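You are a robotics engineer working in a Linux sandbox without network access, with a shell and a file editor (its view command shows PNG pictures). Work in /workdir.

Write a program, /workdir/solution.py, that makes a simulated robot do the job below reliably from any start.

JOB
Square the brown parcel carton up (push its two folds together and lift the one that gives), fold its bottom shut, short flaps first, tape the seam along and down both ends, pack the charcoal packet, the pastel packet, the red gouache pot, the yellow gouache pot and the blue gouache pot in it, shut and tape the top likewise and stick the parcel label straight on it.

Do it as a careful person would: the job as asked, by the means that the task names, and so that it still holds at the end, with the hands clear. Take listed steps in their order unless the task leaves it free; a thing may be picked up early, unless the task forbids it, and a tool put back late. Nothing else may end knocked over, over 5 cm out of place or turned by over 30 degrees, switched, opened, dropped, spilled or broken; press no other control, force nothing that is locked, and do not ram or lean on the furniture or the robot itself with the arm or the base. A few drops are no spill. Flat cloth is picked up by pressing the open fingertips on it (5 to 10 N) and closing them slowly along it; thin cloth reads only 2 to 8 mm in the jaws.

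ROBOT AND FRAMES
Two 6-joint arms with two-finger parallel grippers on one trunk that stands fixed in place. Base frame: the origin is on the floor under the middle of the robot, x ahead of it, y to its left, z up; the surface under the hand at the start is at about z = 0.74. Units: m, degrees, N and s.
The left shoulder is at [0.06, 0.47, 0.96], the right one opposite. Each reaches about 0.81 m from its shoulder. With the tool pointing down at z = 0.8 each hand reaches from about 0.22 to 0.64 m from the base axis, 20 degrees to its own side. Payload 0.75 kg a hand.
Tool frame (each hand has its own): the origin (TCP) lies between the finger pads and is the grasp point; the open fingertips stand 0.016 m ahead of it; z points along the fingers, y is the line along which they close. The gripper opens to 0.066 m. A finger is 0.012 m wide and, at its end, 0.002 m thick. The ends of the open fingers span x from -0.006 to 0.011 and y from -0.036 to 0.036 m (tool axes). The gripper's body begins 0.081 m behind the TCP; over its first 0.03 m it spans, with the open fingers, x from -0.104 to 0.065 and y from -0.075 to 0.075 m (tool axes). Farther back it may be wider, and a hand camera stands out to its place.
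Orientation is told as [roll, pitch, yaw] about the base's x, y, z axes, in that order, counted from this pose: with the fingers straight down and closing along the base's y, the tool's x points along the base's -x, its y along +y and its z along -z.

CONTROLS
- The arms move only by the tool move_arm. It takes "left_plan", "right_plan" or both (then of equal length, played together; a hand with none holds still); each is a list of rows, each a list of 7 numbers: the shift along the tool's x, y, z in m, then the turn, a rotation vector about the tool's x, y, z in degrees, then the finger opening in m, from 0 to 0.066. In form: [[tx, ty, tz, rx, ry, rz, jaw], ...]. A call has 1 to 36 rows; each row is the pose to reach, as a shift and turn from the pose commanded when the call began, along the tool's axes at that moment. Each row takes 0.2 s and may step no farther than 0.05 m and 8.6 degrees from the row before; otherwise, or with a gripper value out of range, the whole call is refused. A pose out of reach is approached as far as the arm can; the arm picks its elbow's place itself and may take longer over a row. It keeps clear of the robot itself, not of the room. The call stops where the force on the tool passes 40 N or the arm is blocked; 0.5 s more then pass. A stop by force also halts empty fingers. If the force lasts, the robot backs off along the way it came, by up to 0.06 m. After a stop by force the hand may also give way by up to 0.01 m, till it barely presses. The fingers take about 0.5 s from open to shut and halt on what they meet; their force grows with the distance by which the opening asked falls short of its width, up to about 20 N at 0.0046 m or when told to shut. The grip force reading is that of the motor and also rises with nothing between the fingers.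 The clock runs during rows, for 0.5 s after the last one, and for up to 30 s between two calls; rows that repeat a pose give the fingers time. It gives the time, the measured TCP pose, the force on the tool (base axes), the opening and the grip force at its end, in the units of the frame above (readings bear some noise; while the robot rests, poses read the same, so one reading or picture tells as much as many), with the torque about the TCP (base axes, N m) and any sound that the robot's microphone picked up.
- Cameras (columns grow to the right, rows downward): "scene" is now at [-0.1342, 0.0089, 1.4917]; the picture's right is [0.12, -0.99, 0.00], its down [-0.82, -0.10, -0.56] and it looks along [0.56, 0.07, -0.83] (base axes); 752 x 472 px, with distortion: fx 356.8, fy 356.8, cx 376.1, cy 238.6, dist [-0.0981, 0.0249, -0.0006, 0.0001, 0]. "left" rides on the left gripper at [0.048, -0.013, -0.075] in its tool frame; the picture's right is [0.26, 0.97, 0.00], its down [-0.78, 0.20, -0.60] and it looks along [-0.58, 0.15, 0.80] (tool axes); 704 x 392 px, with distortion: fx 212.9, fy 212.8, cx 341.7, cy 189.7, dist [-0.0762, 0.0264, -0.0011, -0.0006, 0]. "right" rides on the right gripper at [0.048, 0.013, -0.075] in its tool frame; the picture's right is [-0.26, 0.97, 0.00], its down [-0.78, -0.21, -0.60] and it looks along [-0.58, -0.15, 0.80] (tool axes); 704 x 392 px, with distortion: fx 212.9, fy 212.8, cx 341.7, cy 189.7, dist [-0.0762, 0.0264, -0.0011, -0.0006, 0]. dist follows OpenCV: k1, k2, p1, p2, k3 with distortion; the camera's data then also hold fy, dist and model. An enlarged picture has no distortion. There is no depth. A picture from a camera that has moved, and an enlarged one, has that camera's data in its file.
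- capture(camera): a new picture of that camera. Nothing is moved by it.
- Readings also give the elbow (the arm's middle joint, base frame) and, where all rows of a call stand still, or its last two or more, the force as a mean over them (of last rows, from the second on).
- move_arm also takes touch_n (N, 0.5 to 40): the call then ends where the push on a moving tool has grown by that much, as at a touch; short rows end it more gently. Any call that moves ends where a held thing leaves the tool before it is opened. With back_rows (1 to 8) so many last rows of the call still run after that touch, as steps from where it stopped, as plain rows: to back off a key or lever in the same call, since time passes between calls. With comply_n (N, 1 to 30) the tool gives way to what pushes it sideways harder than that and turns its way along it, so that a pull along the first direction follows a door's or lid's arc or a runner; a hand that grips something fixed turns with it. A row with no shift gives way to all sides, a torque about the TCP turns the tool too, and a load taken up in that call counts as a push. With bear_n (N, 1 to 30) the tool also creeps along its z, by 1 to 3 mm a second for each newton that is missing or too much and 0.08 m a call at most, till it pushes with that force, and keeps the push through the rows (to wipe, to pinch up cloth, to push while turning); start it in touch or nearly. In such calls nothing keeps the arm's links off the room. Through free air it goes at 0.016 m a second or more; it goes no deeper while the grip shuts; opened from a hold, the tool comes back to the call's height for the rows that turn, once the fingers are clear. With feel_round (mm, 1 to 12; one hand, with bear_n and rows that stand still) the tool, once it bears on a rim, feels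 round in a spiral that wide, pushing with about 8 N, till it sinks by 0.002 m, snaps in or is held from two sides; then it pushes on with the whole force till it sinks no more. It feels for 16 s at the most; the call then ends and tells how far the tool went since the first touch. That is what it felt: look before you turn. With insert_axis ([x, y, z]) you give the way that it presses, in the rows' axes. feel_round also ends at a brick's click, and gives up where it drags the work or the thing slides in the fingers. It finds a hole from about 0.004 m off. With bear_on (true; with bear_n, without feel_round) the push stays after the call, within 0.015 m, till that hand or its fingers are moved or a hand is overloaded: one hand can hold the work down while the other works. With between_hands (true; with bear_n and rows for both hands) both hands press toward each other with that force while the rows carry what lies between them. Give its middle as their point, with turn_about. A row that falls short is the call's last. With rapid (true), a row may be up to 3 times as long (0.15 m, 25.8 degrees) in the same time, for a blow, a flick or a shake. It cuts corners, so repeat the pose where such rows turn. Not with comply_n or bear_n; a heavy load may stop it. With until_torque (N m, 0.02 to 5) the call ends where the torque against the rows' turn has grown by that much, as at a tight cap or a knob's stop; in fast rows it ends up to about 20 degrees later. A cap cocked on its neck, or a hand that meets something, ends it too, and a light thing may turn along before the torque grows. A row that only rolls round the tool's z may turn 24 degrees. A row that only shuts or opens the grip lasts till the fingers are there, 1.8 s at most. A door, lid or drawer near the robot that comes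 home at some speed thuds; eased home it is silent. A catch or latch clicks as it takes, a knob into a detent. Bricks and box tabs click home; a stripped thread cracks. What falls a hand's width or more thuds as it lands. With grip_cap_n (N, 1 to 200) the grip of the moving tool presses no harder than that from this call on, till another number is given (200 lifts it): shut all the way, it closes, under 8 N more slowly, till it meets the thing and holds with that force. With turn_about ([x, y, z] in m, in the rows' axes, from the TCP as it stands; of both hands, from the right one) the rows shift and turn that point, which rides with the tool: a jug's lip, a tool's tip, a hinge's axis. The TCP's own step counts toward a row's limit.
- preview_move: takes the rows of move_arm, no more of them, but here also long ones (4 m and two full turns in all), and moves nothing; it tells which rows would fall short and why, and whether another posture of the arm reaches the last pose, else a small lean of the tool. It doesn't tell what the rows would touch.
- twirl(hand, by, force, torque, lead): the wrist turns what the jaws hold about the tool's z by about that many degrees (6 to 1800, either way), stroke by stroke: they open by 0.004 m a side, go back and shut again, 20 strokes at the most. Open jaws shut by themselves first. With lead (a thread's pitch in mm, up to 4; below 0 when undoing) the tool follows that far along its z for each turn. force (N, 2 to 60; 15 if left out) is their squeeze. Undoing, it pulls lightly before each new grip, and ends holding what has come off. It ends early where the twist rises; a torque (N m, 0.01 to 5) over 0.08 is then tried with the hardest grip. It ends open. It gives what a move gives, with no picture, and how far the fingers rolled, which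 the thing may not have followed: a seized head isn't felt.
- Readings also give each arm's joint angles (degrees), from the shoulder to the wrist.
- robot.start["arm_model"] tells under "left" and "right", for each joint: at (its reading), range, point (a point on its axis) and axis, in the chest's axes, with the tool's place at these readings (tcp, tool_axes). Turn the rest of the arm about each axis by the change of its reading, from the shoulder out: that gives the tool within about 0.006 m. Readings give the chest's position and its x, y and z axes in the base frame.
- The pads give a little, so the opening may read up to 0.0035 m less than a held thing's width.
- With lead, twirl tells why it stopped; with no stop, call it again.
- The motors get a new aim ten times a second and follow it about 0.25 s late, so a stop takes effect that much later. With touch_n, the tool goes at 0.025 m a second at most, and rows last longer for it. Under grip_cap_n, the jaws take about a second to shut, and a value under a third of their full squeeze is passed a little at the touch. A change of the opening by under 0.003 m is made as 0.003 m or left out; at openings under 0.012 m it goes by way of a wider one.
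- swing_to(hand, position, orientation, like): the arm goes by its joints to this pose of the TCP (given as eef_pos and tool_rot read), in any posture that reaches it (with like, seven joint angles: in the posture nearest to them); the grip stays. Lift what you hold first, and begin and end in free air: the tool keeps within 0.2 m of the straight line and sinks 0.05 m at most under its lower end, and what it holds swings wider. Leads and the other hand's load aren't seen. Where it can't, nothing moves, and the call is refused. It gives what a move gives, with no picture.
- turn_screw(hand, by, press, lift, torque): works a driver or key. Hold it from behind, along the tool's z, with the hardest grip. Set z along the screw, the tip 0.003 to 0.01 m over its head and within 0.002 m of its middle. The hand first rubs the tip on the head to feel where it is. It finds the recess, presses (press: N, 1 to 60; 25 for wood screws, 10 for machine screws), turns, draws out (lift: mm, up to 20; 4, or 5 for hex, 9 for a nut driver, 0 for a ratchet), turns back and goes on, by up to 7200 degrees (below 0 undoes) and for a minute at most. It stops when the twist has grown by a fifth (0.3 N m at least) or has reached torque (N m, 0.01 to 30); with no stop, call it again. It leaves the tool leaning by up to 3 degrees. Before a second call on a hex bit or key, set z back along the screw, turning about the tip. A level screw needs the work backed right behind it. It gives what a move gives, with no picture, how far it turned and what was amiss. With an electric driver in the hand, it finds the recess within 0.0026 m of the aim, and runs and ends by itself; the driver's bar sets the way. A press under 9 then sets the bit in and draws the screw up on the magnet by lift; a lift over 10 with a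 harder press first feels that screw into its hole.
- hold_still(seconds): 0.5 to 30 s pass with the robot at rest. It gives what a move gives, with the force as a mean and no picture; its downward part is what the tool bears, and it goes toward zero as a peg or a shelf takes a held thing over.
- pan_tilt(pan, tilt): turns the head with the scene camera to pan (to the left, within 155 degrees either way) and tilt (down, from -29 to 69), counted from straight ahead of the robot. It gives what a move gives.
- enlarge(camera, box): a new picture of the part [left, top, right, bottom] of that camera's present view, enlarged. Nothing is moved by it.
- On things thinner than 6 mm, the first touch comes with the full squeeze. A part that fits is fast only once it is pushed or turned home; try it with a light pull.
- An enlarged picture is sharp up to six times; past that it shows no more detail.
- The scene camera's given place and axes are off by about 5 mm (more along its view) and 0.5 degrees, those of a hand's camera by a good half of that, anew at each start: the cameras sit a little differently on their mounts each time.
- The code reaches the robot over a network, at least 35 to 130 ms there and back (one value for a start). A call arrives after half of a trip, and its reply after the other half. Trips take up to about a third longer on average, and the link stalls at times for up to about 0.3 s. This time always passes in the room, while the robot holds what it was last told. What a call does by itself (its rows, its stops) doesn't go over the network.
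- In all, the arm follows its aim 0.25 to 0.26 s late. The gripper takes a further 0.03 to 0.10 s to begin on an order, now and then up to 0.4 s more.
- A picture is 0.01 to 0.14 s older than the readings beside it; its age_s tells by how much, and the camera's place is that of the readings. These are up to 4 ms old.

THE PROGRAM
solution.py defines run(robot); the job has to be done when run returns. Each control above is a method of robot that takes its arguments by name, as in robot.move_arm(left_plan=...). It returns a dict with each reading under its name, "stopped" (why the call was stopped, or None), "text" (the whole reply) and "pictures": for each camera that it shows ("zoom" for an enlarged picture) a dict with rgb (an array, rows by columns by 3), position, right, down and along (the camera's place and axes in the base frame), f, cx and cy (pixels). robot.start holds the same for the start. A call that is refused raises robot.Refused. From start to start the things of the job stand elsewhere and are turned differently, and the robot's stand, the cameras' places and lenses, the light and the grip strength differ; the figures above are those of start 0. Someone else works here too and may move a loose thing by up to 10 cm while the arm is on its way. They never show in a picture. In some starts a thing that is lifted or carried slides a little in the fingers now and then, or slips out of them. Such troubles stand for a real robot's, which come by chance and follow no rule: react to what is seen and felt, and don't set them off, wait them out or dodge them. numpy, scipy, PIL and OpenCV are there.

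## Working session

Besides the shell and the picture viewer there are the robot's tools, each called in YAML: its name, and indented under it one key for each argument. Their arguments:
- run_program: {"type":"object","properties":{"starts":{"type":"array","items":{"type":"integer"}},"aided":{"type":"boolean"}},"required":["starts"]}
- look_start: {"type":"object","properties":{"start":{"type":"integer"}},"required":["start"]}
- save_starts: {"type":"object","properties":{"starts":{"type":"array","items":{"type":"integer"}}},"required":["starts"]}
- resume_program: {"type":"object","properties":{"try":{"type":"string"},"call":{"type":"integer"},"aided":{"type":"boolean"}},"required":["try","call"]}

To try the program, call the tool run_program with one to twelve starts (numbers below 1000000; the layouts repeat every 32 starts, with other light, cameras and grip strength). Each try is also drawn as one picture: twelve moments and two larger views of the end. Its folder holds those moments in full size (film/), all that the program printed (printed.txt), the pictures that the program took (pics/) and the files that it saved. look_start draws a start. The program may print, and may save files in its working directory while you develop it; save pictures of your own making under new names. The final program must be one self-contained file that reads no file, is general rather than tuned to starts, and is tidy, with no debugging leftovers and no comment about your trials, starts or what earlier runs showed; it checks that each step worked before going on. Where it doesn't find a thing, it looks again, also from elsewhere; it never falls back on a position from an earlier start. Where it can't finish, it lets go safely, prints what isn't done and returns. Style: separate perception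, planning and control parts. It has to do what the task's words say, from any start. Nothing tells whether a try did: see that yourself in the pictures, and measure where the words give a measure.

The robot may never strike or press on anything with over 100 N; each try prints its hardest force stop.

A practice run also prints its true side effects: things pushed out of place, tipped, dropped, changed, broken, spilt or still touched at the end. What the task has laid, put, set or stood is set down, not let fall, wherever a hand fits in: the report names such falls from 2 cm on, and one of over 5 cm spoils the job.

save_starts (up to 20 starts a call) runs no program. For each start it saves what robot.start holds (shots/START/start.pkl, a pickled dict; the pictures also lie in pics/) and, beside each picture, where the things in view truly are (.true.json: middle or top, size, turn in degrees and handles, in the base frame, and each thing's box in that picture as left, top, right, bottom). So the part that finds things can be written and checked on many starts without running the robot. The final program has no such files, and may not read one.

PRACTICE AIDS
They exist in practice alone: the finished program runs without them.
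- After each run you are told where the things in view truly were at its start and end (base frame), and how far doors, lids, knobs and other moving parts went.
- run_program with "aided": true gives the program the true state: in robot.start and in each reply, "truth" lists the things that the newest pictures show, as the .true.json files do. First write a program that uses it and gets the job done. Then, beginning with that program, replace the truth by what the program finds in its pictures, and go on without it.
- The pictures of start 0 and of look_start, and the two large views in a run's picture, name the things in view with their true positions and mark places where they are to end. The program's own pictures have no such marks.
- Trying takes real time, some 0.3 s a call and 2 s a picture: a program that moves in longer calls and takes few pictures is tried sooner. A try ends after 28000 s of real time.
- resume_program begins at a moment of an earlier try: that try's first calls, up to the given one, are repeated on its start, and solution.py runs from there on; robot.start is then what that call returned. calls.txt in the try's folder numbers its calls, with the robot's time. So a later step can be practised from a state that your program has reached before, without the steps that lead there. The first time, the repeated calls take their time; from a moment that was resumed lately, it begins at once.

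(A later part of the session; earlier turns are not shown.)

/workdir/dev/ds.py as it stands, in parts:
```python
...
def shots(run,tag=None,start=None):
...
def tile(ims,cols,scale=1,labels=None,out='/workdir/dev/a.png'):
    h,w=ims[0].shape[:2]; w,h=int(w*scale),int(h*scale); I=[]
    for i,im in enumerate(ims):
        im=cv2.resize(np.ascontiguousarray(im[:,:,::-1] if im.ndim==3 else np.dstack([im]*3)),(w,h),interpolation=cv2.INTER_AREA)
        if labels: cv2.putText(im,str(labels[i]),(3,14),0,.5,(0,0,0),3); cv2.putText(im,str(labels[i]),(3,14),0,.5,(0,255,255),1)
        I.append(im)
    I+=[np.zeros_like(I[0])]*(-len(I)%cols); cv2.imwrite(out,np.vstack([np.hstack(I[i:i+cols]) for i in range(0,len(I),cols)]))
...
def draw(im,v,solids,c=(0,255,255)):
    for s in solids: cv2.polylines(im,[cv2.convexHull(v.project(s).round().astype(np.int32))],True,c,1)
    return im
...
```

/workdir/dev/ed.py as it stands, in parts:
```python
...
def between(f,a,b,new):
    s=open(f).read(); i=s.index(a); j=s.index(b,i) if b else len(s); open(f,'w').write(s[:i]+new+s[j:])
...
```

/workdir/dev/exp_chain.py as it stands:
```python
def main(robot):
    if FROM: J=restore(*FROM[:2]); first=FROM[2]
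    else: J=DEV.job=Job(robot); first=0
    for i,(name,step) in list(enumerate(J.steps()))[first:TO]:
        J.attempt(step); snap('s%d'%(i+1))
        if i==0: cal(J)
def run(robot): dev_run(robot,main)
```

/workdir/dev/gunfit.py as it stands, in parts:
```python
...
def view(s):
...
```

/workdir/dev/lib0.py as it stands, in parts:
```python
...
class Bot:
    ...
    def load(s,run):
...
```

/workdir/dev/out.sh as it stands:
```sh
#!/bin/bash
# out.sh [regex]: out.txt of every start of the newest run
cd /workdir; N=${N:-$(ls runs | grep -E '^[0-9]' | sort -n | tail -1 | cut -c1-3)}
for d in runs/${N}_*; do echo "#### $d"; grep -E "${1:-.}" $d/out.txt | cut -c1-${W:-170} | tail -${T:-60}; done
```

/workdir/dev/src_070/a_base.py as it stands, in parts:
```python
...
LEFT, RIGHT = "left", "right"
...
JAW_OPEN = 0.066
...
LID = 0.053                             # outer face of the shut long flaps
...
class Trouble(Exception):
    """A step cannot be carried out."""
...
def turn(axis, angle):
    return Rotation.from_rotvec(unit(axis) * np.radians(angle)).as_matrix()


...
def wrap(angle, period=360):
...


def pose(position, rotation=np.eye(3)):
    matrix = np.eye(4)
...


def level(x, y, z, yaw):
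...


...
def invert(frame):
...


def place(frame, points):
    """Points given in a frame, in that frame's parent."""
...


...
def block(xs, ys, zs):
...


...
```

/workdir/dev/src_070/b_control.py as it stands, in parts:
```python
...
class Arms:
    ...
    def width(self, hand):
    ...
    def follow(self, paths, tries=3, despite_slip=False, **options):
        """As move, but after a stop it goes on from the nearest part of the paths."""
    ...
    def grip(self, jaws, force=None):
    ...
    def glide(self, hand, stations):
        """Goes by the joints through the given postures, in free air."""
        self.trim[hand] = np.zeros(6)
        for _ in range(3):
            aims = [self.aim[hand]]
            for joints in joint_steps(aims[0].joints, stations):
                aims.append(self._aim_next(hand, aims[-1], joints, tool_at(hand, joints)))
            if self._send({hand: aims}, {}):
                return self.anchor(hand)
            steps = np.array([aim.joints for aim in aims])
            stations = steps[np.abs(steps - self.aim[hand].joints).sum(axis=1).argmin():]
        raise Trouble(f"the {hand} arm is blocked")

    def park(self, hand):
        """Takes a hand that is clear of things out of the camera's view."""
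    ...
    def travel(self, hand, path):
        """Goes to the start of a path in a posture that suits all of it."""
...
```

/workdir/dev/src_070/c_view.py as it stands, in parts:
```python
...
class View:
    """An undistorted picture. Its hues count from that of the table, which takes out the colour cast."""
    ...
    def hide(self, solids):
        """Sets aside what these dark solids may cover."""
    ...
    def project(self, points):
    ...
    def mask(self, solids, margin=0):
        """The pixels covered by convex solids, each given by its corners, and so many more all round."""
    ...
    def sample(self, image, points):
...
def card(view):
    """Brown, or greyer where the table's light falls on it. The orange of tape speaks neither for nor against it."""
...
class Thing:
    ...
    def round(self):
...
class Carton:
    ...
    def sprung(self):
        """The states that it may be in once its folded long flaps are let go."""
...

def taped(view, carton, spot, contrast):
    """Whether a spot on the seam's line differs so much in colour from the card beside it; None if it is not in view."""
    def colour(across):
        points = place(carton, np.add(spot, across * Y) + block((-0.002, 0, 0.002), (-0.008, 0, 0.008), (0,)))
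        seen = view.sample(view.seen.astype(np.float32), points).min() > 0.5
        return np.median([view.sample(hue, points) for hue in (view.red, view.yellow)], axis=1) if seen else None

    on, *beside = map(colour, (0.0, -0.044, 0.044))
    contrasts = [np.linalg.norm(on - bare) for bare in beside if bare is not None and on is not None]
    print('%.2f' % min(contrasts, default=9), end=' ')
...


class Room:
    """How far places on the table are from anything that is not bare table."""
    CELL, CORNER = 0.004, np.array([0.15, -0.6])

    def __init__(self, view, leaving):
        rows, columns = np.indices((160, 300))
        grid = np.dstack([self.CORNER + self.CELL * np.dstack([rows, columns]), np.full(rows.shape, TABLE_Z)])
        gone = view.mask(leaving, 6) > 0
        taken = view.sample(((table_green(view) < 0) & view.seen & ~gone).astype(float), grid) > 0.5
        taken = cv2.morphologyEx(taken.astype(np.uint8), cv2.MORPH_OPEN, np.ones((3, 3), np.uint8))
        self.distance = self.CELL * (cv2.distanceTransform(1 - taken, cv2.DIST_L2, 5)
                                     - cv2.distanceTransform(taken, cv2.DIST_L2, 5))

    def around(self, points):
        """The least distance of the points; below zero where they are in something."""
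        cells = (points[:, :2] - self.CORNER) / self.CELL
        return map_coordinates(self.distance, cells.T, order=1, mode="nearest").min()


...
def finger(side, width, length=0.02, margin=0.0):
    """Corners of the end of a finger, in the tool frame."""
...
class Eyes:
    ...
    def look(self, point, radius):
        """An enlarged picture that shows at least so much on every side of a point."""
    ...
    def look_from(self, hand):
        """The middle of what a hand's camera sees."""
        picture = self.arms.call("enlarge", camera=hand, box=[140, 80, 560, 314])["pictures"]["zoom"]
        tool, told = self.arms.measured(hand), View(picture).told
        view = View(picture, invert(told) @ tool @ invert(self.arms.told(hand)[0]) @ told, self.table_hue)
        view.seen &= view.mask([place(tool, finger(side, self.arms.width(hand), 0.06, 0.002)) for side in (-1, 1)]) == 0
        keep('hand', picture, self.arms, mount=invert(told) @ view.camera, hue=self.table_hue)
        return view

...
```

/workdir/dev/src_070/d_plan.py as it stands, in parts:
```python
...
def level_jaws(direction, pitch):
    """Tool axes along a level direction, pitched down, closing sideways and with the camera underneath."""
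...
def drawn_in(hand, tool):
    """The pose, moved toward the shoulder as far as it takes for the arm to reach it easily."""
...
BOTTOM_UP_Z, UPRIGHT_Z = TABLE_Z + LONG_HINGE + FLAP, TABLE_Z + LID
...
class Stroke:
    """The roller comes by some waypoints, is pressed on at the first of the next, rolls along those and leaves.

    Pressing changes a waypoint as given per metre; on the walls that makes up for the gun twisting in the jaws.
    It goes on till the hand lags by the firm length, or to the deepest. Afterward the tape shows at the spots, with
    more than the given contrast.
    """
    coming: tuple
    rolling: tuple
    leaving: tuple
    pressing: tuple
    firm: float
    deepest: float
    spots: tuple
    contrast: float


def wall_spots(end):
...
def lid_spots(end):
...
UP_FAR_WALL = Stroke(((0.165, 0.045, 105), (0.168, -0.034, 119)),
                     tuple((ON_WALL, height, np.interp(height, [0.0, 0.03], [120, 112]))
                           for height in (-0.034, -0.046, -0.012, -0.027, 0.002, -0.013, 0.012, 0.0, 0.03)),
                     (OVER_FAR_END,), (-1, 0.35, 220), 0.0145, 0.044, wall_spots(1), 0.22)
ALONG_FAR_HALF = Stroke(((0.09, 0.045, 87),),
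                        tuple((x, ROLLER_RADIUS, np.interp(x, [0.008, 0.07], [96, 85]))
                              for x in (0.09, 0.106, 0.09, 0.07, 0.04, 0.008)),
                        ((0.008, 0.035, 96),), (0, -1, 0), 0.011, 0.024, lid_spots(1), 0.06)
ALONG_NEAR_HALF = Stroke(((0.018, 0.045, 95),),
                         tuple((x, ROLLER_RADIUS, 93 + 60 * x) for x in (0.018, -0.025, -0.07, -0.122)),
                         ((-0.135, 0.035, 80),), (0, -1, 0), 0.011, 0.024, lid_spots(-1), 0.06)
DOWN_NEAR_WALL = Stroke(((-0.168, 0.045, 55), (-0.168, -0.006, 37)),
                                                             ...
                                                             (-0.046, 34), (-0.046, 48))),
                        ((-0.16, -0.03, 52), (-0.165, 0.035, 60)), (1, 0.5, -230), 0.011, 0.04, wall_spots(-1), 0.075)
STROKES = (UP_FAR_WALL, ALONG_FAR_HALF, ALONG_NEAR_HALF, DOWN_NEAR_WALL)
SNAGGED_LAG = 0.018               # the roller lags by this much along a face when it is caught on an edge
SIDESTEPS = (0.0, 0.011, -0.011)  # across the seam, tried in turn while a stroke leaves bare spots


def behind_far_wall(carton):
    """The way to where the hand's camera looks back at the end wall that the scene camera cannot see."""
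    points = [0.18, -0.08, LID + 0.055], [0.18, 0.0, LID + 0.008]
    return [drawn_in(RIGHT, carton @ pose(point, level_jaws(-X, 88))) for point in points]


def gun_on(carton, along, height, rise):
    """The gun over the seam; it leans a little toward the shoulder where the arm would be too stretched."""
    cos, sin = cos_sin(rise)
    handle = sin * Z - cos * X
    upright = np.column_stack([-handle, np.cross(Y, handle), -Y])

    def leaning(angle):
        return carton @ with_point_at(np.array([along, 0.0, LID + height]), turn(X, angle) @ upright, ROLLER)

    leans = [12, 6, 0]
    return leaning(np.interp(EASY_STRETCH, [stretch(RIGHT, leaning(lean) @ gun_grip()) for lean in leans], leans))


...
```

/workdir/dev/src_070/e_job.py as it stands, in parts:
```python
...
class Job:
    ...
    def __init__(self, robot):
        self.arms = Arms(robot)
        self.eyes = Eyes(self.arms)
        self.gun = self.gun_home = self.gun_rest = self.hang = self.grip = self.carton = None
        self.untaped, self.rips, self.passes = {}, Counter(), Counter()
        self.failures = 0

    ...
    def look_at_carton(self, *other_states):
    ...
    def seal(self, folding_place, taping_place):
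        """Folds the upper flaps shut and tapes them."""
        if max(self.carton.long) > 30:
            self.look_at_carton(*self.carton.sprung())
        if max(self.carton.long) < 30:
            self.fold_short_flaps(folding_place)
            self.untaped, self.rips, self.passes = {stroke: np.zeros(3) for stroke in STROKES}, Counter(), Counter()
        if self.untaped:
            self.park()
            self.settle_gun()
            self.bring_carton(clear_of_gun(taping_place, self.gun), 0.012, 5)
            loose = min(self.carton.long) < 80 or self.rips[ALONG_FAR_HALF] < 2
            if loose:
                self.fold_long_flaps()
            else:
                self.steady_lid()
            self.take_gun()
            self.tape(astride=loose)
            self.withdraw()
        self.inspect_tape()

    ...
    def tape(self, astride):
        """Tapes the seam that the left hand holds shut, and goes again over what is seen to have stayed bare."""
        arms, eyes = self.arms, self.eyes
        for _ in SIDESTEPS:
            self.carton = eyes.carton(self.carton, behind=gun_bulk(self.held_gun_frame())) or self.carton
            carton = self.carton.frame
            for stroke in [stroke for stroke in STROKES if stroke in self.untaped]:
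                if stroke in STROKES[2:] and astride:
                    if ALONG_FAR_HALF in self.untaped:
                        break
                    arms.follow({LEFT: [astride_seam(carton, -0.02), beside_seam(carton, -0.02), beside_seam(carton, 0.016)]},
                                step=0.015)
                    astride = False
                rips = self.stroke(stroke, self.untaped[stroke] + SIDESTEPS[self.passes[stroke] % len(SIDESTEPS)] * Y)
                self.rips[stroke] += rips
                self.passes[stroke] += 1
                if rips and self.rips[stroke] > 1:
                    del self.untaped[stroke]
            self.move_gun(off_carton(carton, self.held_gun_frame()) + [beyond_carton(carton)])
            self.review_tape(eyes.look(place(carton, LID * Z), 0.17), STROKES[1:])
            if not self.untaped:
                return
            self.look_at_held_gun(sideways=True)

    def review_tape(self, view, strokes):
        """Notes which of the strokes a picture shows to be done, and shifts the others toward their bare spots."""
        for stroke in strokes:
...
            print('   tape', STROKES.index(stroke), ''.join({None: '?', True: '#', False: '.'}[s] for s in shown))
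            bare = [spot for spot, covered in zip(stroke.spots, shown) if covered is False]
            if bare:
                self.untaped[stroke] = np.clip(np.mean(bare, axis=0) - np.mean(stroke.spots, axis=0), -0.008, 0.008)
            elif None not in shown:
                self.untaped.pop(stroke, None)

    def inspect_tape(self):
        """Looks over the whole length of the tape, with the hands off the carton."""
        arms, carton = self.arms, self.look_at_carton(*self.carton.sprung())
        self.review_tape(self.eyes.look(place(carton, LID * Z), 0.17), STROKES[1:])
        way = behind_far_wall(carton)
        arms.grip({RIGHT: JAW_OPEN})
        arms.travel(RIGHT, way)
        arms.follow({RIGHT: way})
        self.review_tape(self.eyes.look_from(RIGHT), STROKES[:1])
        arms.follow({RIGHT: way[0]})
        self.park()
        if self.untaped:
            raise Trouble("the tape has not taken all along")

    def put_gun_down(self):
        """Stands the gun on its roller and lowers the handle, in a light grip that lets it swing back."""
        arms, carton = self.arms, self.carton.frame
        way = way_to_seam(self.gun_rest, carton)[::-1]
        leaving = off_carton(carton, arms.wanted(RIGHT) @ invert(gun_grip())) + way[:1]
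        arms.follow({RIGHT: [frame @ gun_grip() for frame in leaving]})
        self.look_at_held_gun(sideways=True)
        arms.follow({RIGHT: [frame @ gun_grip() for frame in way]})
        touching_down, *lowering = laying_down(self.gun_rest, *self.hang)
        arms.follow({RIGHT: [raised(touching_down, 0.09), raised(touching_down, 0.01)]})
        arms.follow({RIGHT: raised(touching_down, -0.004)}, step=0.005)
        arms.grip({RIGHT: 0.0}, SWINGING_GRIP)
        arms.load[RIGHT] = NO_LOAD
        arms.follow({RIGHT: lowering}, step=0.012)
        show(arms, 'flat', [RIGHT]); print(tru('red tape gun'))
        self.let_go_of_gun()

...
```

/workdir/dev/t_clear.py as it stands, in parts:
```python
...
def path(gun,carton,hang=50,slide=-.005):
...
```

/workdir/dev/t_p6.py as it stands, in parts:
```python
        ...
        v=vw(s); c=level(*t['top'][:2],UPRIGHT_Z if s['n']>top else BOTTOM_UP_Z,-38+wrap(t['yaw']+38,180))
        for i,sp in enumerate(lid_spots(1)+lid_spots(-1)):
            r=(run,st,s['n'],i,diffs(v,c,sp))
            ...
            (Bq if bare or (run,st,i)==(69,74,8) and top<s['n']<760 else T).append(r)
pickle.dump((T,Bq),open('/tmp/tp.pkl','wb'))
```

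```bash
cd /workdir/dev && sed -i 's/enumerate(lid_spots(1)+lid_spots(-1))/enumerate(lid_spots(1)+lid_spots(-1)+wall_spots(-1))/' t_p6.py && sed -i 's/^pickle.dump((T,Bq)/H=[]\nfor s in shots(70,"hand")+shots(69,"hand"):\n    t=s["now"].get("carton inside")\n    if not t: continue\n    v=View(s["pic"],s["mount"],s["hue"]); z=BOTTOM_UP_Z if t["top"][2]>.8 else UPRIGHT_Z; c=level(*t["top"][:2],z,-38+wrap(t["yaw"]+38,180))\n    H+=[(s["run"],s["start"],s["n"],30,diffs(v,c,sp)) for sp in wall_spots(1)]\npickle.dump((T+H,Bq)/' t_p6.py && python3 t_p6.py && cat > t_p7.py <<'E'
from ds import *
import warnings; warnings.simplefilter('ignore')
T,B=pickle.load(open('/tmp/tp.pkl','rb')); T=[r for r in T if not(r[:2]==(69,74) and r[2]>800) and not np.isnan(r[4]).all()]
for part,sel in(('lid',lambda r:r[3]<18),('near',lambda r:18<=r[3]<30),('far',lambda r:r[3]==30)):
  TT=[r for r in T if sel(r)]; t=np.array([r[4] for r in TT]); b=np.array([r[4] for r in B if sel(r)]); print(part,len(t),len(b))
  for nm,f in(('hue',lambda d:np.nanmin(np.linalg.norm(d[...,:2],axis=2),1)),('r+.3l',lambda d:np.nanmin(d[...,0]+.3*np.maximum(d[...,2],0),1)),('r+.3l+.3y',lambda d:np.nanmin(d[...,0]+.3*np.maximum(d[...,1:],0).sum(-1),1))):
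    print('  ',nm,'taped',np.percentile(f(t),[0,.3,1,3,10]),'bare',np.percentile(f(b),[50,75,90,97,100]) if len(b) else '')
  print('  ',[(TT[i][:4],round(float(f(t)[i]),3)) for i in np.argsort(f(t))[:7]])
E
python3 t_p7.py
```

```text
lid 1795 1067
   hue taped [0.014 0.042 0.057 0.075 0.12 ] bare [0.02  0.036 0.059 0.091 0.248]
   r+.3l taped [-0.006  0.056  0.068  0.081  0.113] bare [-0.001  0.01   0.03   0.075  0.427]
   r+.3l+.3y taped [-0.006  0.056  0.069  0.085  0.131] bare [-0.001  0.012  0.037  0.089  0.427]
   [((69, 36, 241, 5), -0.006), ((69, 36, 241, 3), -0.006), ((69, 36, 241, 4), -0.003), ((69, 36, 241, 1), 0.002), ((69, 36, 241, 2), 0.012), ((70, 47, 238, 8), 0.056), ((70, 47, 238, 7), 0.057)]
near 303 219
   hue taped [0.003 0.004 0.007 0.035 0.361] bare [0.013 0.019 0.026 0.039 0.073]
   r+.3l taped [-0.002 -0.001  0.002  0.016  0.122] bare [0.001 0.007 0.015 0.022 0.053]
   r+.3l+.3y taped [-0.001  0.     0.003  0.022  0.231] bare [0.003 0.01  0.018 0.024 0.069]
   [((69, 36, 241, 20), -0.001), ((69, 37, 238, 20), 0.0), ((69, 36, 241, 18), 0.002), ((69, 37, 559, 20), 0.003), ((69, 37, 238, 18), 0.006), ((69, 37, 559, 19), 0.009), ((69, 36, 241, 19), 0.01)]
far 126 0
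   hue taped [0.017 0.017 0.02  0.079 0.538] bare 
   r+.3l taped [-0.012 -0.009 -0.     0.019  0.166] bare 
   r+.3l+.3y taped [-0.004  0.003  0.018  0.063  0.322] bare 
   [((70, 74, 616, 30), -0.004), ((70, 74, 616, 30), 0.016), ((70, 74, 616, 30), 0.025), ((69, 74, 754, 30), 0.057), ((69, 74, 648, 30), 0.065), ((70, 64, 272, 30), 0.077), ((70, 64, 272, 30), 0.111)]
```

```bash
cd /workdir/dev && python3 - <<'E'
from ds import *
ims=[]
for run,st,n in((70,74,616),(70,64,272),(69,74,754),(70,70,0)):
    s=[s for s in shots(run,'hand',st) if s['n']==n or not n][0]; t=s['now']['carton inside']; v=View(s['pic'],s['mount'],s['hue'])
    c=level(*t['top'][:2],BOTTOM_UP_Z if t['top'][2]>.8 else UPRIGHT_Z,-38+wrap(t['yaw']+38,180)); im=s['pic']['rgb'].copy(); print(t['top'],t['yaw'])
    for sp in wall_spots(1):
        for a in(0,-.044,.044): cv2.circle(im,tuple(v.project(place(c,np.add(sp,a*Y))).astype(int)),3,(0,255,255),-1)
    ims.append(im)
tile(ims,4,.55)
E
```

```text
[0.374, -0.047, 0.748] -32.0
[0.339, -0.081, 0.921] -27.0
[0.369, -0.014, 0.748] -34.0
[0.35, -0.066, 0.921] -28.0
```

View /workdir/dev/a.png

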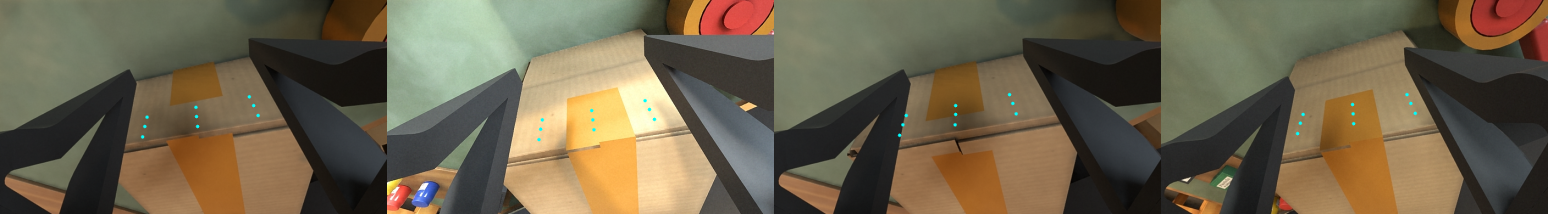

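```bash
cd /workdir/dev && N=070 ./out.sh '^[0-9]+ [0-9]+ -?[0-9]+ 1[123][0-9] >|####' | cut -c1-100 | sed 's/ b .* depth/ d/; s/shift.*//' | tr '\n' '|' | sed 's/#### runs.070_/\n/g'; echo; awk '/== s13/,/== s14/' ../runs/070_start74/out.txt | grep 'rips\|gun' | cut -c1-90; python3 rep.py 70 74 488 512 | cut -c1-150
```

```text
start39|183 99 13 127 > 128 16 6 120 e 14 14 d 38 rips 6 |0.22 0.19 0.14 0.11 0.07 0.06 0.07 0.09 0.07    tape 1 #####.###|0.23 0.26 0.27 0.32 0.31 0.32 0.39 0.42 0.43    tape 2 #########|0.21 0.19 0.14 0.09 0.07 0.06 0.07 0.08 0.09    tape 1 #########|0.23 0.25 0.28 0.32 0.32 0.33 0.39 0.44 0.44    tape 2 #########|0.21 0.21 0.21 0.19 0.16 0.14 0.12 0.11 0.11    tape 1 #########|0.23 0.23 0.26 0.27 0.33 0.38 0.39 0.41 0.43    tape 2 #########|504 104 11 126 > 107 -6 9 125 e 1 8 d 35 rips 7 |0.28 0.26 0.28 0.25 0.24 0.24 0.23 0.25 0.26    tape 1 #########|0.29 0.28 0.35 0.34 0.33 0.38 0.44 0.47 0.49    tape 2 #########|0.31 0.32 0.35 0.35 0.35 0.36 0.38 0.40 0.38    tape 1 #########|0.31 0.33 0.32 0.31 0.34 0.39 0.43 0.44 0.45    tape 2 #########|
start40|184 100 12 127 > 97 0 11 126 e -2 6 d 39 rips 5 |0.48 0.46 0.42 0.42 0.33 0.12 0.09 0.09 0.11    tape 1 #########|0.49 0.51 0.55 0.54 0.53 0.56 0.62 0.62 0.64    tape 2 #########|0.52 0.50 0.46 0.43 0.40 0.36 0.33 0.30 0.24    tape 1 #########|0.54 0.54 0.55 0.56 0.56 0.61 0.65 0.66 0.66    tape 2 #########|485 109 9 125 > 106 4 8 124 e -1 8 d 30 rips 6 |0.46 0.48 0.51 0.48 0.32 0.20 0.19 0.22 0.33    tape 1 #########|0.49 0.51 0.58 0.56 0.57 0.62 0.65 0.69 0.69    tape 2 #########|0.53 0.50 0.51 0.52 0.49 0.47 0.45 0.45 0.48    tape 1 #########|0.53 0.54 0.56 0.56 0.56 0.62 0.65 0.66 0.68    tape 2 #########|
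start46|185 98 13 128 > 125 15 9 122 e 12 13 d 41 rips 5 |0.23 0.23 0.22 0.24 0.24 0.23 0.21 0.21 0.21    tape 1 #########|0.25 0.24 0.48 0.46 0.28 0.24 0.29 0.31 0.22    tape 2 #########|0.31 0.33 0.31 0.30 0.28 0.29 0.27 0.26 0.26    tape 1 #########|0.31 0.32 0.32 0.31 0.32 0.32 0.34 0.33 0.34    tape 2 #########|484 104 11 126 > 123 13 8 121 e 7 15 d 35 rips 5 |0.26 0.29 0.33 0.34 0.35 0.36 0.38 0.36 0.34    tape 1 #########|0.25 0.24 0.32 0.24 0.27 0.33 0.35 0.35 0.35    tape 2 #########|0.34 0.35 0.37 0.39 0.42 0.41 0.42 0.40 0.39    tape 1 #########|0.34 0.32 0.33 0.31 0.32 0.33 0.31 0.32 0.32    tape 2 #########|
start47|185 101 12 127 > 128 5 2 119 e 13 11 d 37 rips 6 |0.18 0.16 0.11 0.08 0.06 0.06 0.09 0.11 0.16    tape 1 #########|0.21 0.23 0.28 0.30 0.31 0.33 0.39 0.43 0.45    tape 2 #########|0.19 0.18 0.17 0.15 0.12 0.09 0.08 0.06 0.05    tape 1 #######..|0.21 0.22 0.24 0.27 0.32 0.37 0.42 0.43 0.46    tape 2 #########|0.15 0.11 0.07 0.06 0.07 0.09 0.11 0.14 0.13    tape 1 #########|0.18 0.21 0.29 0.28 0.31 0.33 0.40 0.44 0.47    tape 2 #########|0.20 0.20 0.17 0.13 0.11 0.09 0.07 0.05 0.03    tape 1 #######..|0.22 0.25 0.27 0.32 0.37 0.41 0.44 0.45 0.47    tape 2 #########|0.17 0.16 0.10 0.07 0.08 0.07 0.09 0.12 0.13    tape 1 #########|0.21 0.25 0.32 0.31 0.36 0.41 0.45 0.48 0.51    tape 2 #########|0.20 0.19 0.17 0.14 0.10 0.09 0.07 0.06 0.04    tape 1 #######..|0.22 0.24 0.26 0.29 0.31 0.40 0.43 0.45 0.48    tape 2 #########|0.18 0.16 0.12 0.07 0.06 0.07 0.08 0.11 0.13    tape 1 #########|0.22 0.25 0.32 0.34 0.34 0.39 0.44 0.47 0.50    tape 2 #########|0.22 0.20 0.19 0.17 0.13 0.11 0.09 0.07 0.06    tape 1 #########|0.24 0.27 0.28 0.32 0.37 0.42 0.45 0.47 0.49    tape 2 #########|656 111 8 125 > 111 1 9 124 e 1 10 d 28 rips 5 |0.30 0.28 0.28 0.28 0.24 0.19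 0.13 0.11 0.13    tape 1 #########|0.34 0.35 0.39 0.39 0.38 0.45 0.51 0.54 0.56    tape 2 #########|0.37 0.37 0.40 0.41 0.41 0.43 0.40 0.39 0.36    tape 1 #########|0.38 0.37 0.38 0.37 0.40 0.46 0.51 0.51 0.52    tape 2 #########|
start64|185 97 13 128 > 134 7 -12 118 e 16 -3 d 40 rips 7 |0.30 0.27 0.23 0.19 0.16 0.13 0.06 0.06 0.07    tape 1 #######.#|0.31 0.33 0.35 0.37 0.38 0.39 0.44 0.48 0.49    tape 2 #########|0.30 0.29 0.26 0.21 0.18 0.14 0.08 0.06 0.06    tape 1 #########|0.33 0.34 0.36 0.38 0.37 0.41 0.46 0.49 0.49    tape 2 #########|0.29 0.29 0.27 0.25 0.22 0.19 0.16 0.12 0.10    tape 1 #########|0.30 0.31 0.33 0.32 0.34 0.38 0.43 0.43 0.45    tape 2 #########|499 107 10 126 > 123 5 7 121 e 9 11 d 32 rips 5 |0.35 0.34 0.33 0.27 0.19 0.13 0.12 0.15 0.28    tape 1 #########|0.37 0.39 0.38 0.39 0.41 0.43 0.48 0.52 0.54    tape 2 #########|0.35 0.36 0.38 0.39 0.40 0.40 0.41 0.43 0.48    tape 1 #########|0.36 0.37 0.38 0.38 0.39 0.41 0.46 0.48 0.48    tape 2 #########|
start67|184 102 11 127 > 126 17 5 121 e 12 11 d 37 rips 6 |0.28 0.25 0.20 0.14 0.09 0.06 0.07 0.08 0.08    tape 1 #####.###|0.30 0.32 0.39 0.40 0.39 0.39 0.44 0.49 0.53    tape 2 #########|0.27 0.24 0.18 0.13 0.09 0.06 0.07 0.07 0.07    tape 1 #########|0.29 0.31 0.39 0.39 0.39 0.40 0.44 0.50 0.52    tape 2 #########|0.28 0.27 0.25 0.22 0.20 0.18 0.16 0.13 0.12    tape 1 #########|0.28 0.30 0.32 0.34 0.36 0.37 0.42 0.46 0.48    tape 2 #########|505 104 11 126 > 104 5 10 126 e 1 7 d 35 rips 5 |0.32 0.32 0.31 0.27 0.22 0.16 0.16 0.19 0.27    tape 1 #########|0.34 0.35 0.39 0.39 0.40 0.42 0.47 0.52 0.54    tape 2 #########|0.36 0.36 0.39 0.38 0.37 0.38 0.39 0.42 0.47    tape 1 #########|0.37 0.37 0.38 0.38 0.38 0.40 0.46 0.49 0.51    tape 2 #########|
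start70|185 94 14 129 > 133 6 -6 119 e 16 6 d 43 rips 7 |0.30 0.26 0.23 0.19 0.15 0.09 0.06 0.09 0.09    tape 1 #########|0.32 0.34 0.39 0.43 0.44 0.39 0.41 0.49 0.50    tape 2 #########|0.34 0.34 0.29 0.27 0.24 0.23 0.20 0.17 0.16    tape 1 #########|0.32 0.35 0.35 0.35 0.37 0.40 0.46 0.50 0.51    tape 2 #########|484 101 12 127 > 102 0 9 125 e 1 8 d 38 rips 7 |0.34 0.33 0.37 0.33 0.29 0.26 0.25 0.29 0.31    tape 1 #########|0.36 0.38 0.44 0.44 0.43 0.46 0.50 0.56 0.56    tape 2 #########|0.40 0.41 0.43 0.43 0.43 0.42 0.43 0.44 0.45    tape 1 #########|0.39 0.40 0.41 0.41 0.41 0.45 0.52 0.53 0.54    tape 2 #########|
start73|186 94 14 129 > 129 6 2 119 e 14 13 d 43 rips 5 |0.21 0.18 0.15 0.11 0.08 0.08 0.08 0.09 0.08    tape 1 #########|0.22 0.23 0.28 0.32 0.33 0.37 0.40 0.42 0.45    tape 2 #########|0.22 0.22 0.22 0.21 0.20 0.18 0.15 0.14 0.13    tape 1 #########|0.24 0.24 0.25 0.28 0.35 0.38 0.39 0.41 0.43    tape 2 #########|513 95 14 128 > 99 -12 10 125 e -1 10 d 44 rips 1 |0.25 0.24 0.23 0.25 0.25 0.25 0.25 0.27 0.28    tape 1 #########|0.26 0.27 0.35 0.33 0.34 0.41 0.45 0.47 0.48    tape 2 #########|590 96 14 128 > 114 -1 10 123 e 3 11 d 43 rips 4 |0.26 0.26 0.27 0.30 0.27 0.27 0.27 0.25 0.25    tape 1 #########|0.28 0.28 0.35 0.33 0.34 0.42 0.46 0.47 0.49    tape 2 #########|0.31 0.32 0.33 0.38 0.39 0.40 0.42 0.42 0.41    tape 1 #########|0.31 0.31 0.30 0.30 0.33 0.40 0.42 0.42 0.43    tape 2 #########|
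start74|184 95 14 128 > 103 -12 10 125 e -2 8 d 44 rips 1 |0.29 0.28 0.26 0.24 0.19 0.17 0.15 0.13 0.12    tape 1 #########|0.32 0.36 0.47 0.49 0.45 0.47 0.55 0.53 0.56    tape 2 #########|262 97 13 128 > 98 3 12 126 e -4 8 d 42 rips 5 |0.28 0.29 0.28 0.24 0.20 0.17 0.15 0.13 0.13    tape 1 #########|0.32 0.34 0.42 0.49 0.44 0.49 0.57 0.54 0.56    tape 2 #########|0.38 0.35 0.35 0.35 0.32 0.31 0.29 0.27 0.26    tape 1 #########|0.38 0.38 0.40 0.41 0.48 0.52 0.53 0.53 0.53    tape 2 #########|515 95 14 128 > 100 -32 8 126 e -3 8 d 44 rips 1 |0.35 0.35 0.36 0.40 0.40 0.35 0.33 0.33 0.37    tape 1 #########|0.37 0.39 0.51 0.49 0.48 0.56 0.62 0.58 0.57    tape 2 #########|593 88 17 130 > 96 -14 13 128 e 0 4 d 48 rips 1 |0.34 0.34 0.36 0.41 0.39 0.34 0.33 0.35 0.37    tape 1 #########|0.36 0.37 0.50 0.47 0.47 0.54 0.62 0.58 0.59    tape 2 #########|0.41 0.41 0.41 0.44 0.49 0.48 0.47 0.47 0.48    tape 1 #########|0.41 0.41 0.42 0.43 0.50 0.54 0.54 0.54 0.55    tape 2 #########|
start76|183 108 10 125 > 105 -2 10 125 e -3 9 d 31 rips 5 |0.23 0.19 0.15 0.10 0.06 0.05 0.08 0.09 0.11    tape 1 #####.###|0.26 0.29 0.31 0.33 0.35 0.39 0.42 0.45 0.47    tape 2 #########|0.23 0.19 0.15 0.10 0.06 0.05 0.07 0.09 0.10    tape 1 #####.###|0.26 0.28 0.32 0.34 0.35 0.39 0.43 0.46 0.48    tape 2 #########|0.23 0.20 0.15 0.11 0.07 0.05 0.07 0.09 0.11    tape 1 #####.###|0.26 0.29 0.30 0.34 0.35 0.40 0.43 0.46 0.48    tape 2 #########|0.23 0.21 0.20 0.18 0.15 0.13 0.12 0.10 0.10    tape 1 #########|0.25 0.26 0.28 0.31 0.37 0.41 0.43 0.45 0.46    tape 2 #########|516 117 6 124 > 112 2 9 124 e -1 12 d 22 rips 5 |0.21 0.17 0.15 0.14 0.09 0.08 0.10 0.11 0.11    tape 1 #########|0.23 0.26 0.33 0.34 0.35 0.41 0.47 0.49 0.51    tape 2 #########|0.26 0.24 0.23 0.24 0.22 0.20 0.21 0.21 0.20    tape 1 #########|0.27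 0.29 0.31 0.32 0.36 0.41 0.42 0.44 0.47    tape 2 #########|
   gun at [ 353 -291  740] y13 rest [ 345 -293  740] y12 red tape gun [ 348 -295  769] y11
   gun 46.0 1 0.96 0.79 roller err [5 3 7]
   gun 46.0 1 0.98 0.81 roller err [4 3 4]
515 95 14 128 > 100 -32 8 126 e -3 8 b 380 -52 -33 depth 44 rips 1 shift [0 0 0]
   gun 43.0 1 0.86 0.64 roller err [ 7 10 10]
531 8 3 96 > 9 -4 10 96 e 0 12 b 380 -52 -33 depth 9 rips 5 shift [0 0 0]
   gun 41.0 1 0.89 0.68 roller err [6 4 7]
545 -122 3 85 > -126 -6 8 87 e -3 8 b 379 -55 -33 depth 11 rips 3 shift [0 0 0]
   gun 40.0 1 0.74 0.75 roller err [ 3  1 10]
565 -101 -29 40 > -146 -34 -53 54 e -9 -2 b 379 -56 -33 depth 36 rips 1 shift [0 0 0]
   gun 44.0 -10 0.97 0.82 roller err [ -5 -11   8]
   gun 44.0 -10 0.98 0.79 roller err [-5 -7  9]
593 88 17 130 > 96 -14 13 128 e 0 4 b 379 -56 -33 depth 48 rips 1 shift [ 0 11  0]
   gun 35.0 -5 0.95 0.72 roller err [ 8 10 -2]
red tape gun [ 351 -290  771] y11.0 t5
488 203 -191 -227 60 | 202 -188 -226 60 | 242 -158 -77 0 b 380 -52 -33 
489 203 -191 -227 60 | 202 -189 -228 60 | 242 -160 -77 0 b 380 -52 -33 
490 265 -128 -44 60 | 264 -130 -46 60 | 270 -127 -35 57 b 380 -52 -33 
491 265 -128 -44 60 | 264 -130 -45 60 | 270 -127 -34 57 b 380 -52 -33 
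492 155 -104 32 105 | 153 -105 30 105 | 158 -126 31 105 b 380 -52 -33 
495 163 23 -38 120 | 163 21 -37 119 | 169 2 -42 118 b 380 -52 -33 
497 146 22 -45 117 | 145 23 -47 117 | 149 2 -49 116 b 380 -52 -33 
498 140 22 -42 118 | 136 19 -44 118 | 142 0 -46 118 b 380 -52 -33 
499 134 22 -40 119 | 130 18 -40 120 | 136 -2 -43 119 b 380 -52 -33 
500 128 22 -38 121 | 129 17 -38 120 | 134 -3 -40 119 b 380 -52 -33 
501 121 22 -36 122 | 127 18 -36 121 | 135 -1 -41 118 b 380 -52 -33 
502 116 22 -34 123 | 123 16 -36 122 | 135 -4 -45 118 b 380 -52 -33 
503 111 21 -32 124 | 122 17 -34 122 | 137 -3 -46 118 b 380 -52 -33 
504 107 21 -31 125 | 116 16 -32 123 | 134 -4 -48 117 b 380 -52 -33 rip
505 103 21 -30 126 | 114 16 -32 124 | 136 -4 -50 117 b 380 -52 -33 
506 99 21 -28 127 | 113 18 -30 124 | 135 -3 -49 117 b 380 -52 -33 
507 95 21 -27 128 | 110 17 -29 125 | 135 -10 -50 117 b 380 -52 -33 
508 95 21 -27 128 | 110 16 -29 125 | 135 -10 -50 117 b 380 -52 -33 
509 95 21 -39 128 | 109 16 -38 125 | 136 -13 -58 117 b 380 -52 -33 
510 95 21 -4 128 | 107 13 -12 126 | 136 -20 -35 117 b 380 -52 -33 
511 93 21 -19 128 | 107 19 -18 126 | 135 -18 -39 117 b 380 -52 -33 
512 93 21 11 128 | 104 15 4 126 | 136 -23 -20 116 b 380 -52 -33 
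```

```bash
cd /workdir/dev && cat > /tmp/e1.py <<'E'
import sys; sys.path.insert(0,'/workdir/dev'); from ed import *
between(C,'def taped(view','class Room','''def taped(view, carton, spot, contrast):
    """Whether a spot on the seam's line stands out so much from the card beside it; None if it is not in view.

    Tape is redder than card, and yellower too unless it glares.
    """
    def colour(across):
        points = place(carton, np.add(spot, across * Y) + block((-0.002, 0, 0.002), (-0.008, 0, 0.008), (0,)))
        points = points[view.sample(view.seen.astype(np.float32), points) > 0.9]
        channels = (view.red, view.yellow, view.light)
        return np.median([view.sample(channel, points) for channel in channels], axis=1) if len(points) > 2 else None

    on, *beside = map(colour, (0.0, -0.044, 0.044))
    excesses = [on - bare for bare in beside if bare is not None and on is not None]
    contrasts = [redder + 0.3 * (max(yellower, 0) + max(lighter, 0)) for redder, yellower, lighter in excesses]
    print('%.2f' % min(contrasts, default=9), end=' ')
    return bool(min(contrasts) > contrast) if contrasts else None


''')
sub(C,'''        view.seen &= view.mask([place(tool, finger(side, self.arms.width(hand), 0.06, 0.002)) for side in (-1, 1)]) == 0
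''','''        view.hide([place(tool, finger(side, self.arms.width(hand), 0.06, 0.002)) for side in (-1, 1)])
''')
E
python3 /tmp/e1.py; python3 - <<'E'
from ds import *
import io,contextlib
ims=[]
for s in shots(70,"hand")+shots(69,"hand"):
    t=s["now"].get("carton inside")
    if not t: continue
    v=View(s["pic"],s["mount"],s["hue"]); c=level(*t["top"][:2],BOTTOM_UP_Z if t["top"][2]>.8 else UPRIGHT_Z,-38+wrap(t["yaw"]+38,180))
    tool=v.camera@invert(v.told)@(s['tool'][RIGHT])
    F=[place(s['tool'][RIGHT],finger(k,s['width'][RIGHT],.06,.002)) for k in(-1,1)]; v.hide(F)
    f=io.StringIO()
    with contextlib.redirect_stdout(f): r=[taped(v,c,sp,.15) for sp in wall_spots(1)]
    vals=[float(x) for x in f.getvalue().split()]
    if min(vals)<.3 or max(vals)>5:
        print(s['run'],s['start'],s['n'],vals); ims.append(draw(s['pic']['rgb']*v.seen[...,None].astype('u1'),v,F))
tile(ims[:8],4,.45)
E
```

```text
70 47 436 [0.26, 0.25, 0.26]
70 64 272 [0.08, 0.12, 0.11]
70 74 616 [0.03, 0.02, -0.0]
69 74 648 [0.06, 0.35, 0.39]
69 74 754 [0.05, 0.36, 0.4]
69 74 965 [-0.01, 0.37, 0.39]
```

View /workdir/dev/a.png

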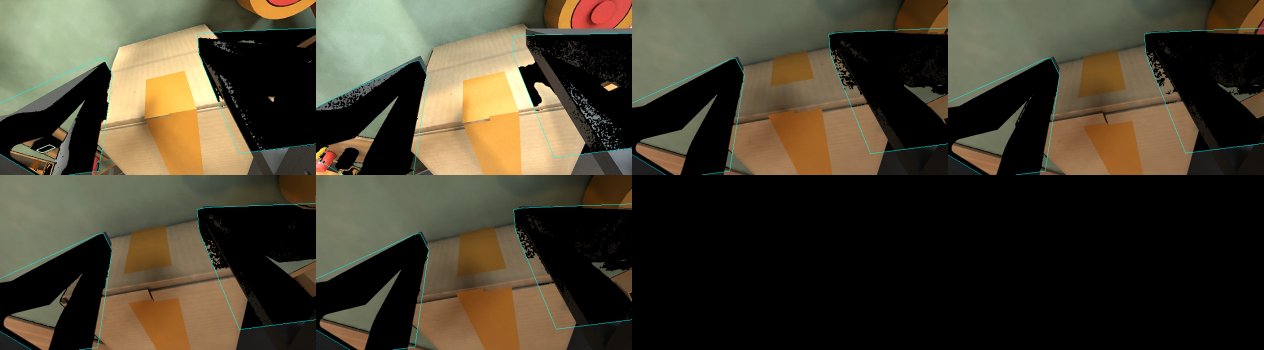

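```bash
cd /workdir/dev && sed -i "s/for nm,f in(('hue'.*/for nm,f in(('max',lambda d:np.nanmin(np.maximum(d[...,0]+.3*np.maximum(d[...,2],0),.7*d[...,1]),1)),):/; s/\[:7\]/[:16]/" t_p7.py && python3 t_p7.py | sed 's/[()]//g' | cut -c1-520; cat > /tmp/e1.py <<'E'
import sys; sys.path.insert(0,'/workdir/dev'); from ed import *
sub(C,'[redder + 0.3 * (max(yellower, 0) + max(lighter, 0)) for','[max(redder + 0.3 * max(lighter, 0), 0.7 * yellower) for')
sub(C,'Tape is redder than card, and yellower too unless it glares.','Tape is yellower than card. Where it glares, it is lighter and a little redder.')
E
python3 /tmp/e1.py
```

```text
lid 1795 1067
   max taped [-0.006  0.056  0.068  0.081  0.114] bare [-0.001  0.012  0.033  0.075  0.427]
   [69, 36, 241, 5, -0.006, 69, 36, 241, 3, -0.006, 69, 36, 241, 4, -0.003, 69, 36, 241, 1, 0.002, 69, 36, 241, 2, 0.008, 70, 47, 238, 8, 0.056, 70, 47, 238, 7, 0.057, 70, 64, 268, 8, 0.059, 70, 47, 417, 7, 0.061, 70, 47, 238, 5, 0.063, 70, 47, 306, 6, 0.063, 69, 36, 241, 7, 0.063, 70, 47, 238, 6, 0.064, 70, 64, 268, 7, 0.065, 70, 47, 417, 6, 0.066, 70, 47, 321, 8, 0.066]
near 303 219
   max taped [-0.001  0.002  0.005  0.021  0.232] bare [0.005 0.011 0.018 0.023 0.053]
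   [69, 36, 241, 20, -0.001, 69, 36, 241, 18, 0.002, 69, 37, 238, 20, 0.005, 69, 37, 559, 20, 0.005, 69, 37, 238, 18, 0.005, 69, 37, 559, 19, 0.008, 69, 37, 238, 19, 0.01, 69, 36, 241, 19, 0.01, 69, 36, 284, 19, 0.014, 69, 36, 284, 18, 0.014, 70, 47, 321, 20, 0.133, 70, 47, 321, 19, 0.14, 70, 47, 321, 18, 0.169, 70, 47, 377, 19, 0.177, 70, 47, 377, 20, 0.183, 69, 36, 326, 18, 0.186]
far 126 0
   max taped [-0.004  0.002  0.014  0.046  0.359] bare 
   [70, 74, 616, 30, -0.004, 70, 74, 616, 30, 0.013, 70, 74, 616, 30, 0.019, 69, 74, 754, 30, 0.042, 69, 74, 648, 30, 0.048, 70, 64, 272, 30, 0.208, 70, 64, 272, 30, 0.219, 70, 64, 272, 30, 0.223, 69, 74, 648, 30, 0.347, 70, 47, 257, 30, 0.355, 69, 46, 606, 30, 0.356, 69, 43, 581, 30, 0.357, 69, 45, 538, 30, 0.359, 70, 47, 436, 30, 0.359, 70, 47, 257, 30, 0.359, 69, 45, 538, 30, 0.359]
```

```bash
cd /workdir/dev && cat > /tmp/e1.py <<'E'
import sys; sys.path.insert(0,'/workdir/dev'); from ed import *
sub(P,'''    more than the given contrast.
''','''    more than the given contrast. While spots stay bare, the sidesteps across the seam are tried in turn.
''')
sub(P,'    contrast: float\n','    contrast: float\n    sidesteps: tuple = (0.0, 0.011, -0.011)\n')
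sub(P,'0.044, wall_spots(1), 0.22)','0.044, wall_spots(1), 0.12, (0.004, 0.015, 0.026, -0.008))')
sub(P,'lid_spots(1), 0.06)','lid_spots(1), 0.04)'); sub(P,'lid_spots(-1), 0.06)','lid_spots(-1), 0.04)'); sub(P,'wall_spots(-1), 0.075)','wall_spots(-1), 0.07)')
between(P,'SNAGGED_LAG =','def gun_on(','''SNAGGED_LAG = 0.018  # the roller lags by this much along a face when it is caught on an edge


def behind_far_wall(carton):
    """The way to some places from which the hand's camera sees the end wall that the scene camera cannot."""
    points = [[0.18, -0.08, LID + 0.055]] + [[0.18, across, LID + 0.008] for across in (0.0, -0.014, 0.014)]
    return [drawn_in(RIGHT, carton @ pose(point, level_jaws(-X, 88))) for point in points]


''')
sub(J,'self.untaped, self.rips, self.passes = {}, Counter(), Counter()','self.untaped, self.passes = {}, Counter()')
sub(J,'self.untaped, self.rips, self.passes = {stroke: np.zeros(3) for stroke in STROKES}, Counter(), Counter()','self.untaped, self.passes = {stroke: np.zeros(3) for stroke in STROKES}, Counter()')
sub(J,'or self.rips[ALONG_FAR_HALF] < 2','or not self.passes')
sub(J,'        for _ in SIDESTEPS:\n','        for _ in range(3):\n')
between(J,'                rips = self.stroke(stroke, self','                    del self.untaped[stroke]','''                sidestep = stroke.sidesteps[self.passes[stroke] % len(stroke.sidesteps)]
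                self.passes[stroke] += 1
                if self.stroke(stroke, self.untaped[stroke] + sidestep * Y) > 1:
''')
between(J,'    def review_tape(','    def put_gun_down(','''    def review_tape(self, view, strokes):
        """Notes which of the strokes a picture shows to be done, and shifts the others toward their bare spots.

        Tells whether it shows that of all of them.
        """
        telling = True
        for stroke in strokes:
            shown = [taped(view, self.carton.frame, spot, stroke.contrast) for spot in stroke.spots]
            print('   tape', STROKES.index(stroke), ''.join({None: '?', True: '#', False: '.'}[s] for s in shown))
            bare = [spot for spot, covered in zip(stroke.spots, shown) if covered is False]
            if bare:
                self.untaped[stroke] = np.clip(np.mean(bare, axis=0) - np.mean(stroke.spots, axis=0), -0.008, 0.008)
            elif None in shown:
                telling = False
            else:
                self.untaped.pop(stroke, None)
        return telling

    def inspect_tape(self):
        """Looks over the whole length of the tape, with the hands off the carton."""
        arms, carton = self.arms, self.look_at_carton(*self.carton.sprung())
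        self.review_tape(self.eyes.look(place(carton, LID * Z), 0.17), STROKES[1:])
        way = behind_far_wall(carton)
        arms.grip({RIGHT: JAW_OPEN})
        arms.travel(RIGHT, way)
        for tool in way[1:]:
            arms.follow({RIGHT: tool})
            if self.review_tape(self.eyes.look_from(RIGHT), [UP_FAR_WALL]):
                break
        arms.follow({RIGHT: way[0]})
        self.park()
        if self.untaped:
            raise Trouble("the tape has not taken all along")

''')
E
python3 /tmp/e1.py; grep -n "SIDESTEPS\|\.rips" src/*.py overlay.py exp_chain.py dry*.py | cut -c1-140; grep -n "gun_rest\|untaped\|passes" exp_chain.py overlay.py | cut -c1-200; N=070 ./out.sh '== s(4|13) |####' | grep -A2 'start74\|start73' | tr '\n' ' '
```

```text
src/d_plan.py:244:FLAP_SIDESTEPS = (-0.003, -0.011, 0.005)  # across the carton, tried in turn while a hand catches on a long flap
src/e_job.py:356:            return {hand: [on_short_flap(hand, carton @ pose(FLAP_SIDESTEPS[catches[hand]] * Y), angle) for angle in angles
src/e_job.py:373:            if not caught or any(catches[hand] + 1 == len(FLAP_SIDESTEPS) for hand in caught):
#### runs/070_start73 == s4 @115 t=267.6 0.21 0.18 0.15 0.11 0.08 0.08 0.08 0.09 0.08    tape 1 ######### -- #### runs/070_start74 == s4 @113 t=266.2 0.29 0.28 0.26 0.24 0.19 0.17 0.15 0.13 0.12    tape 1 ######### 
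```

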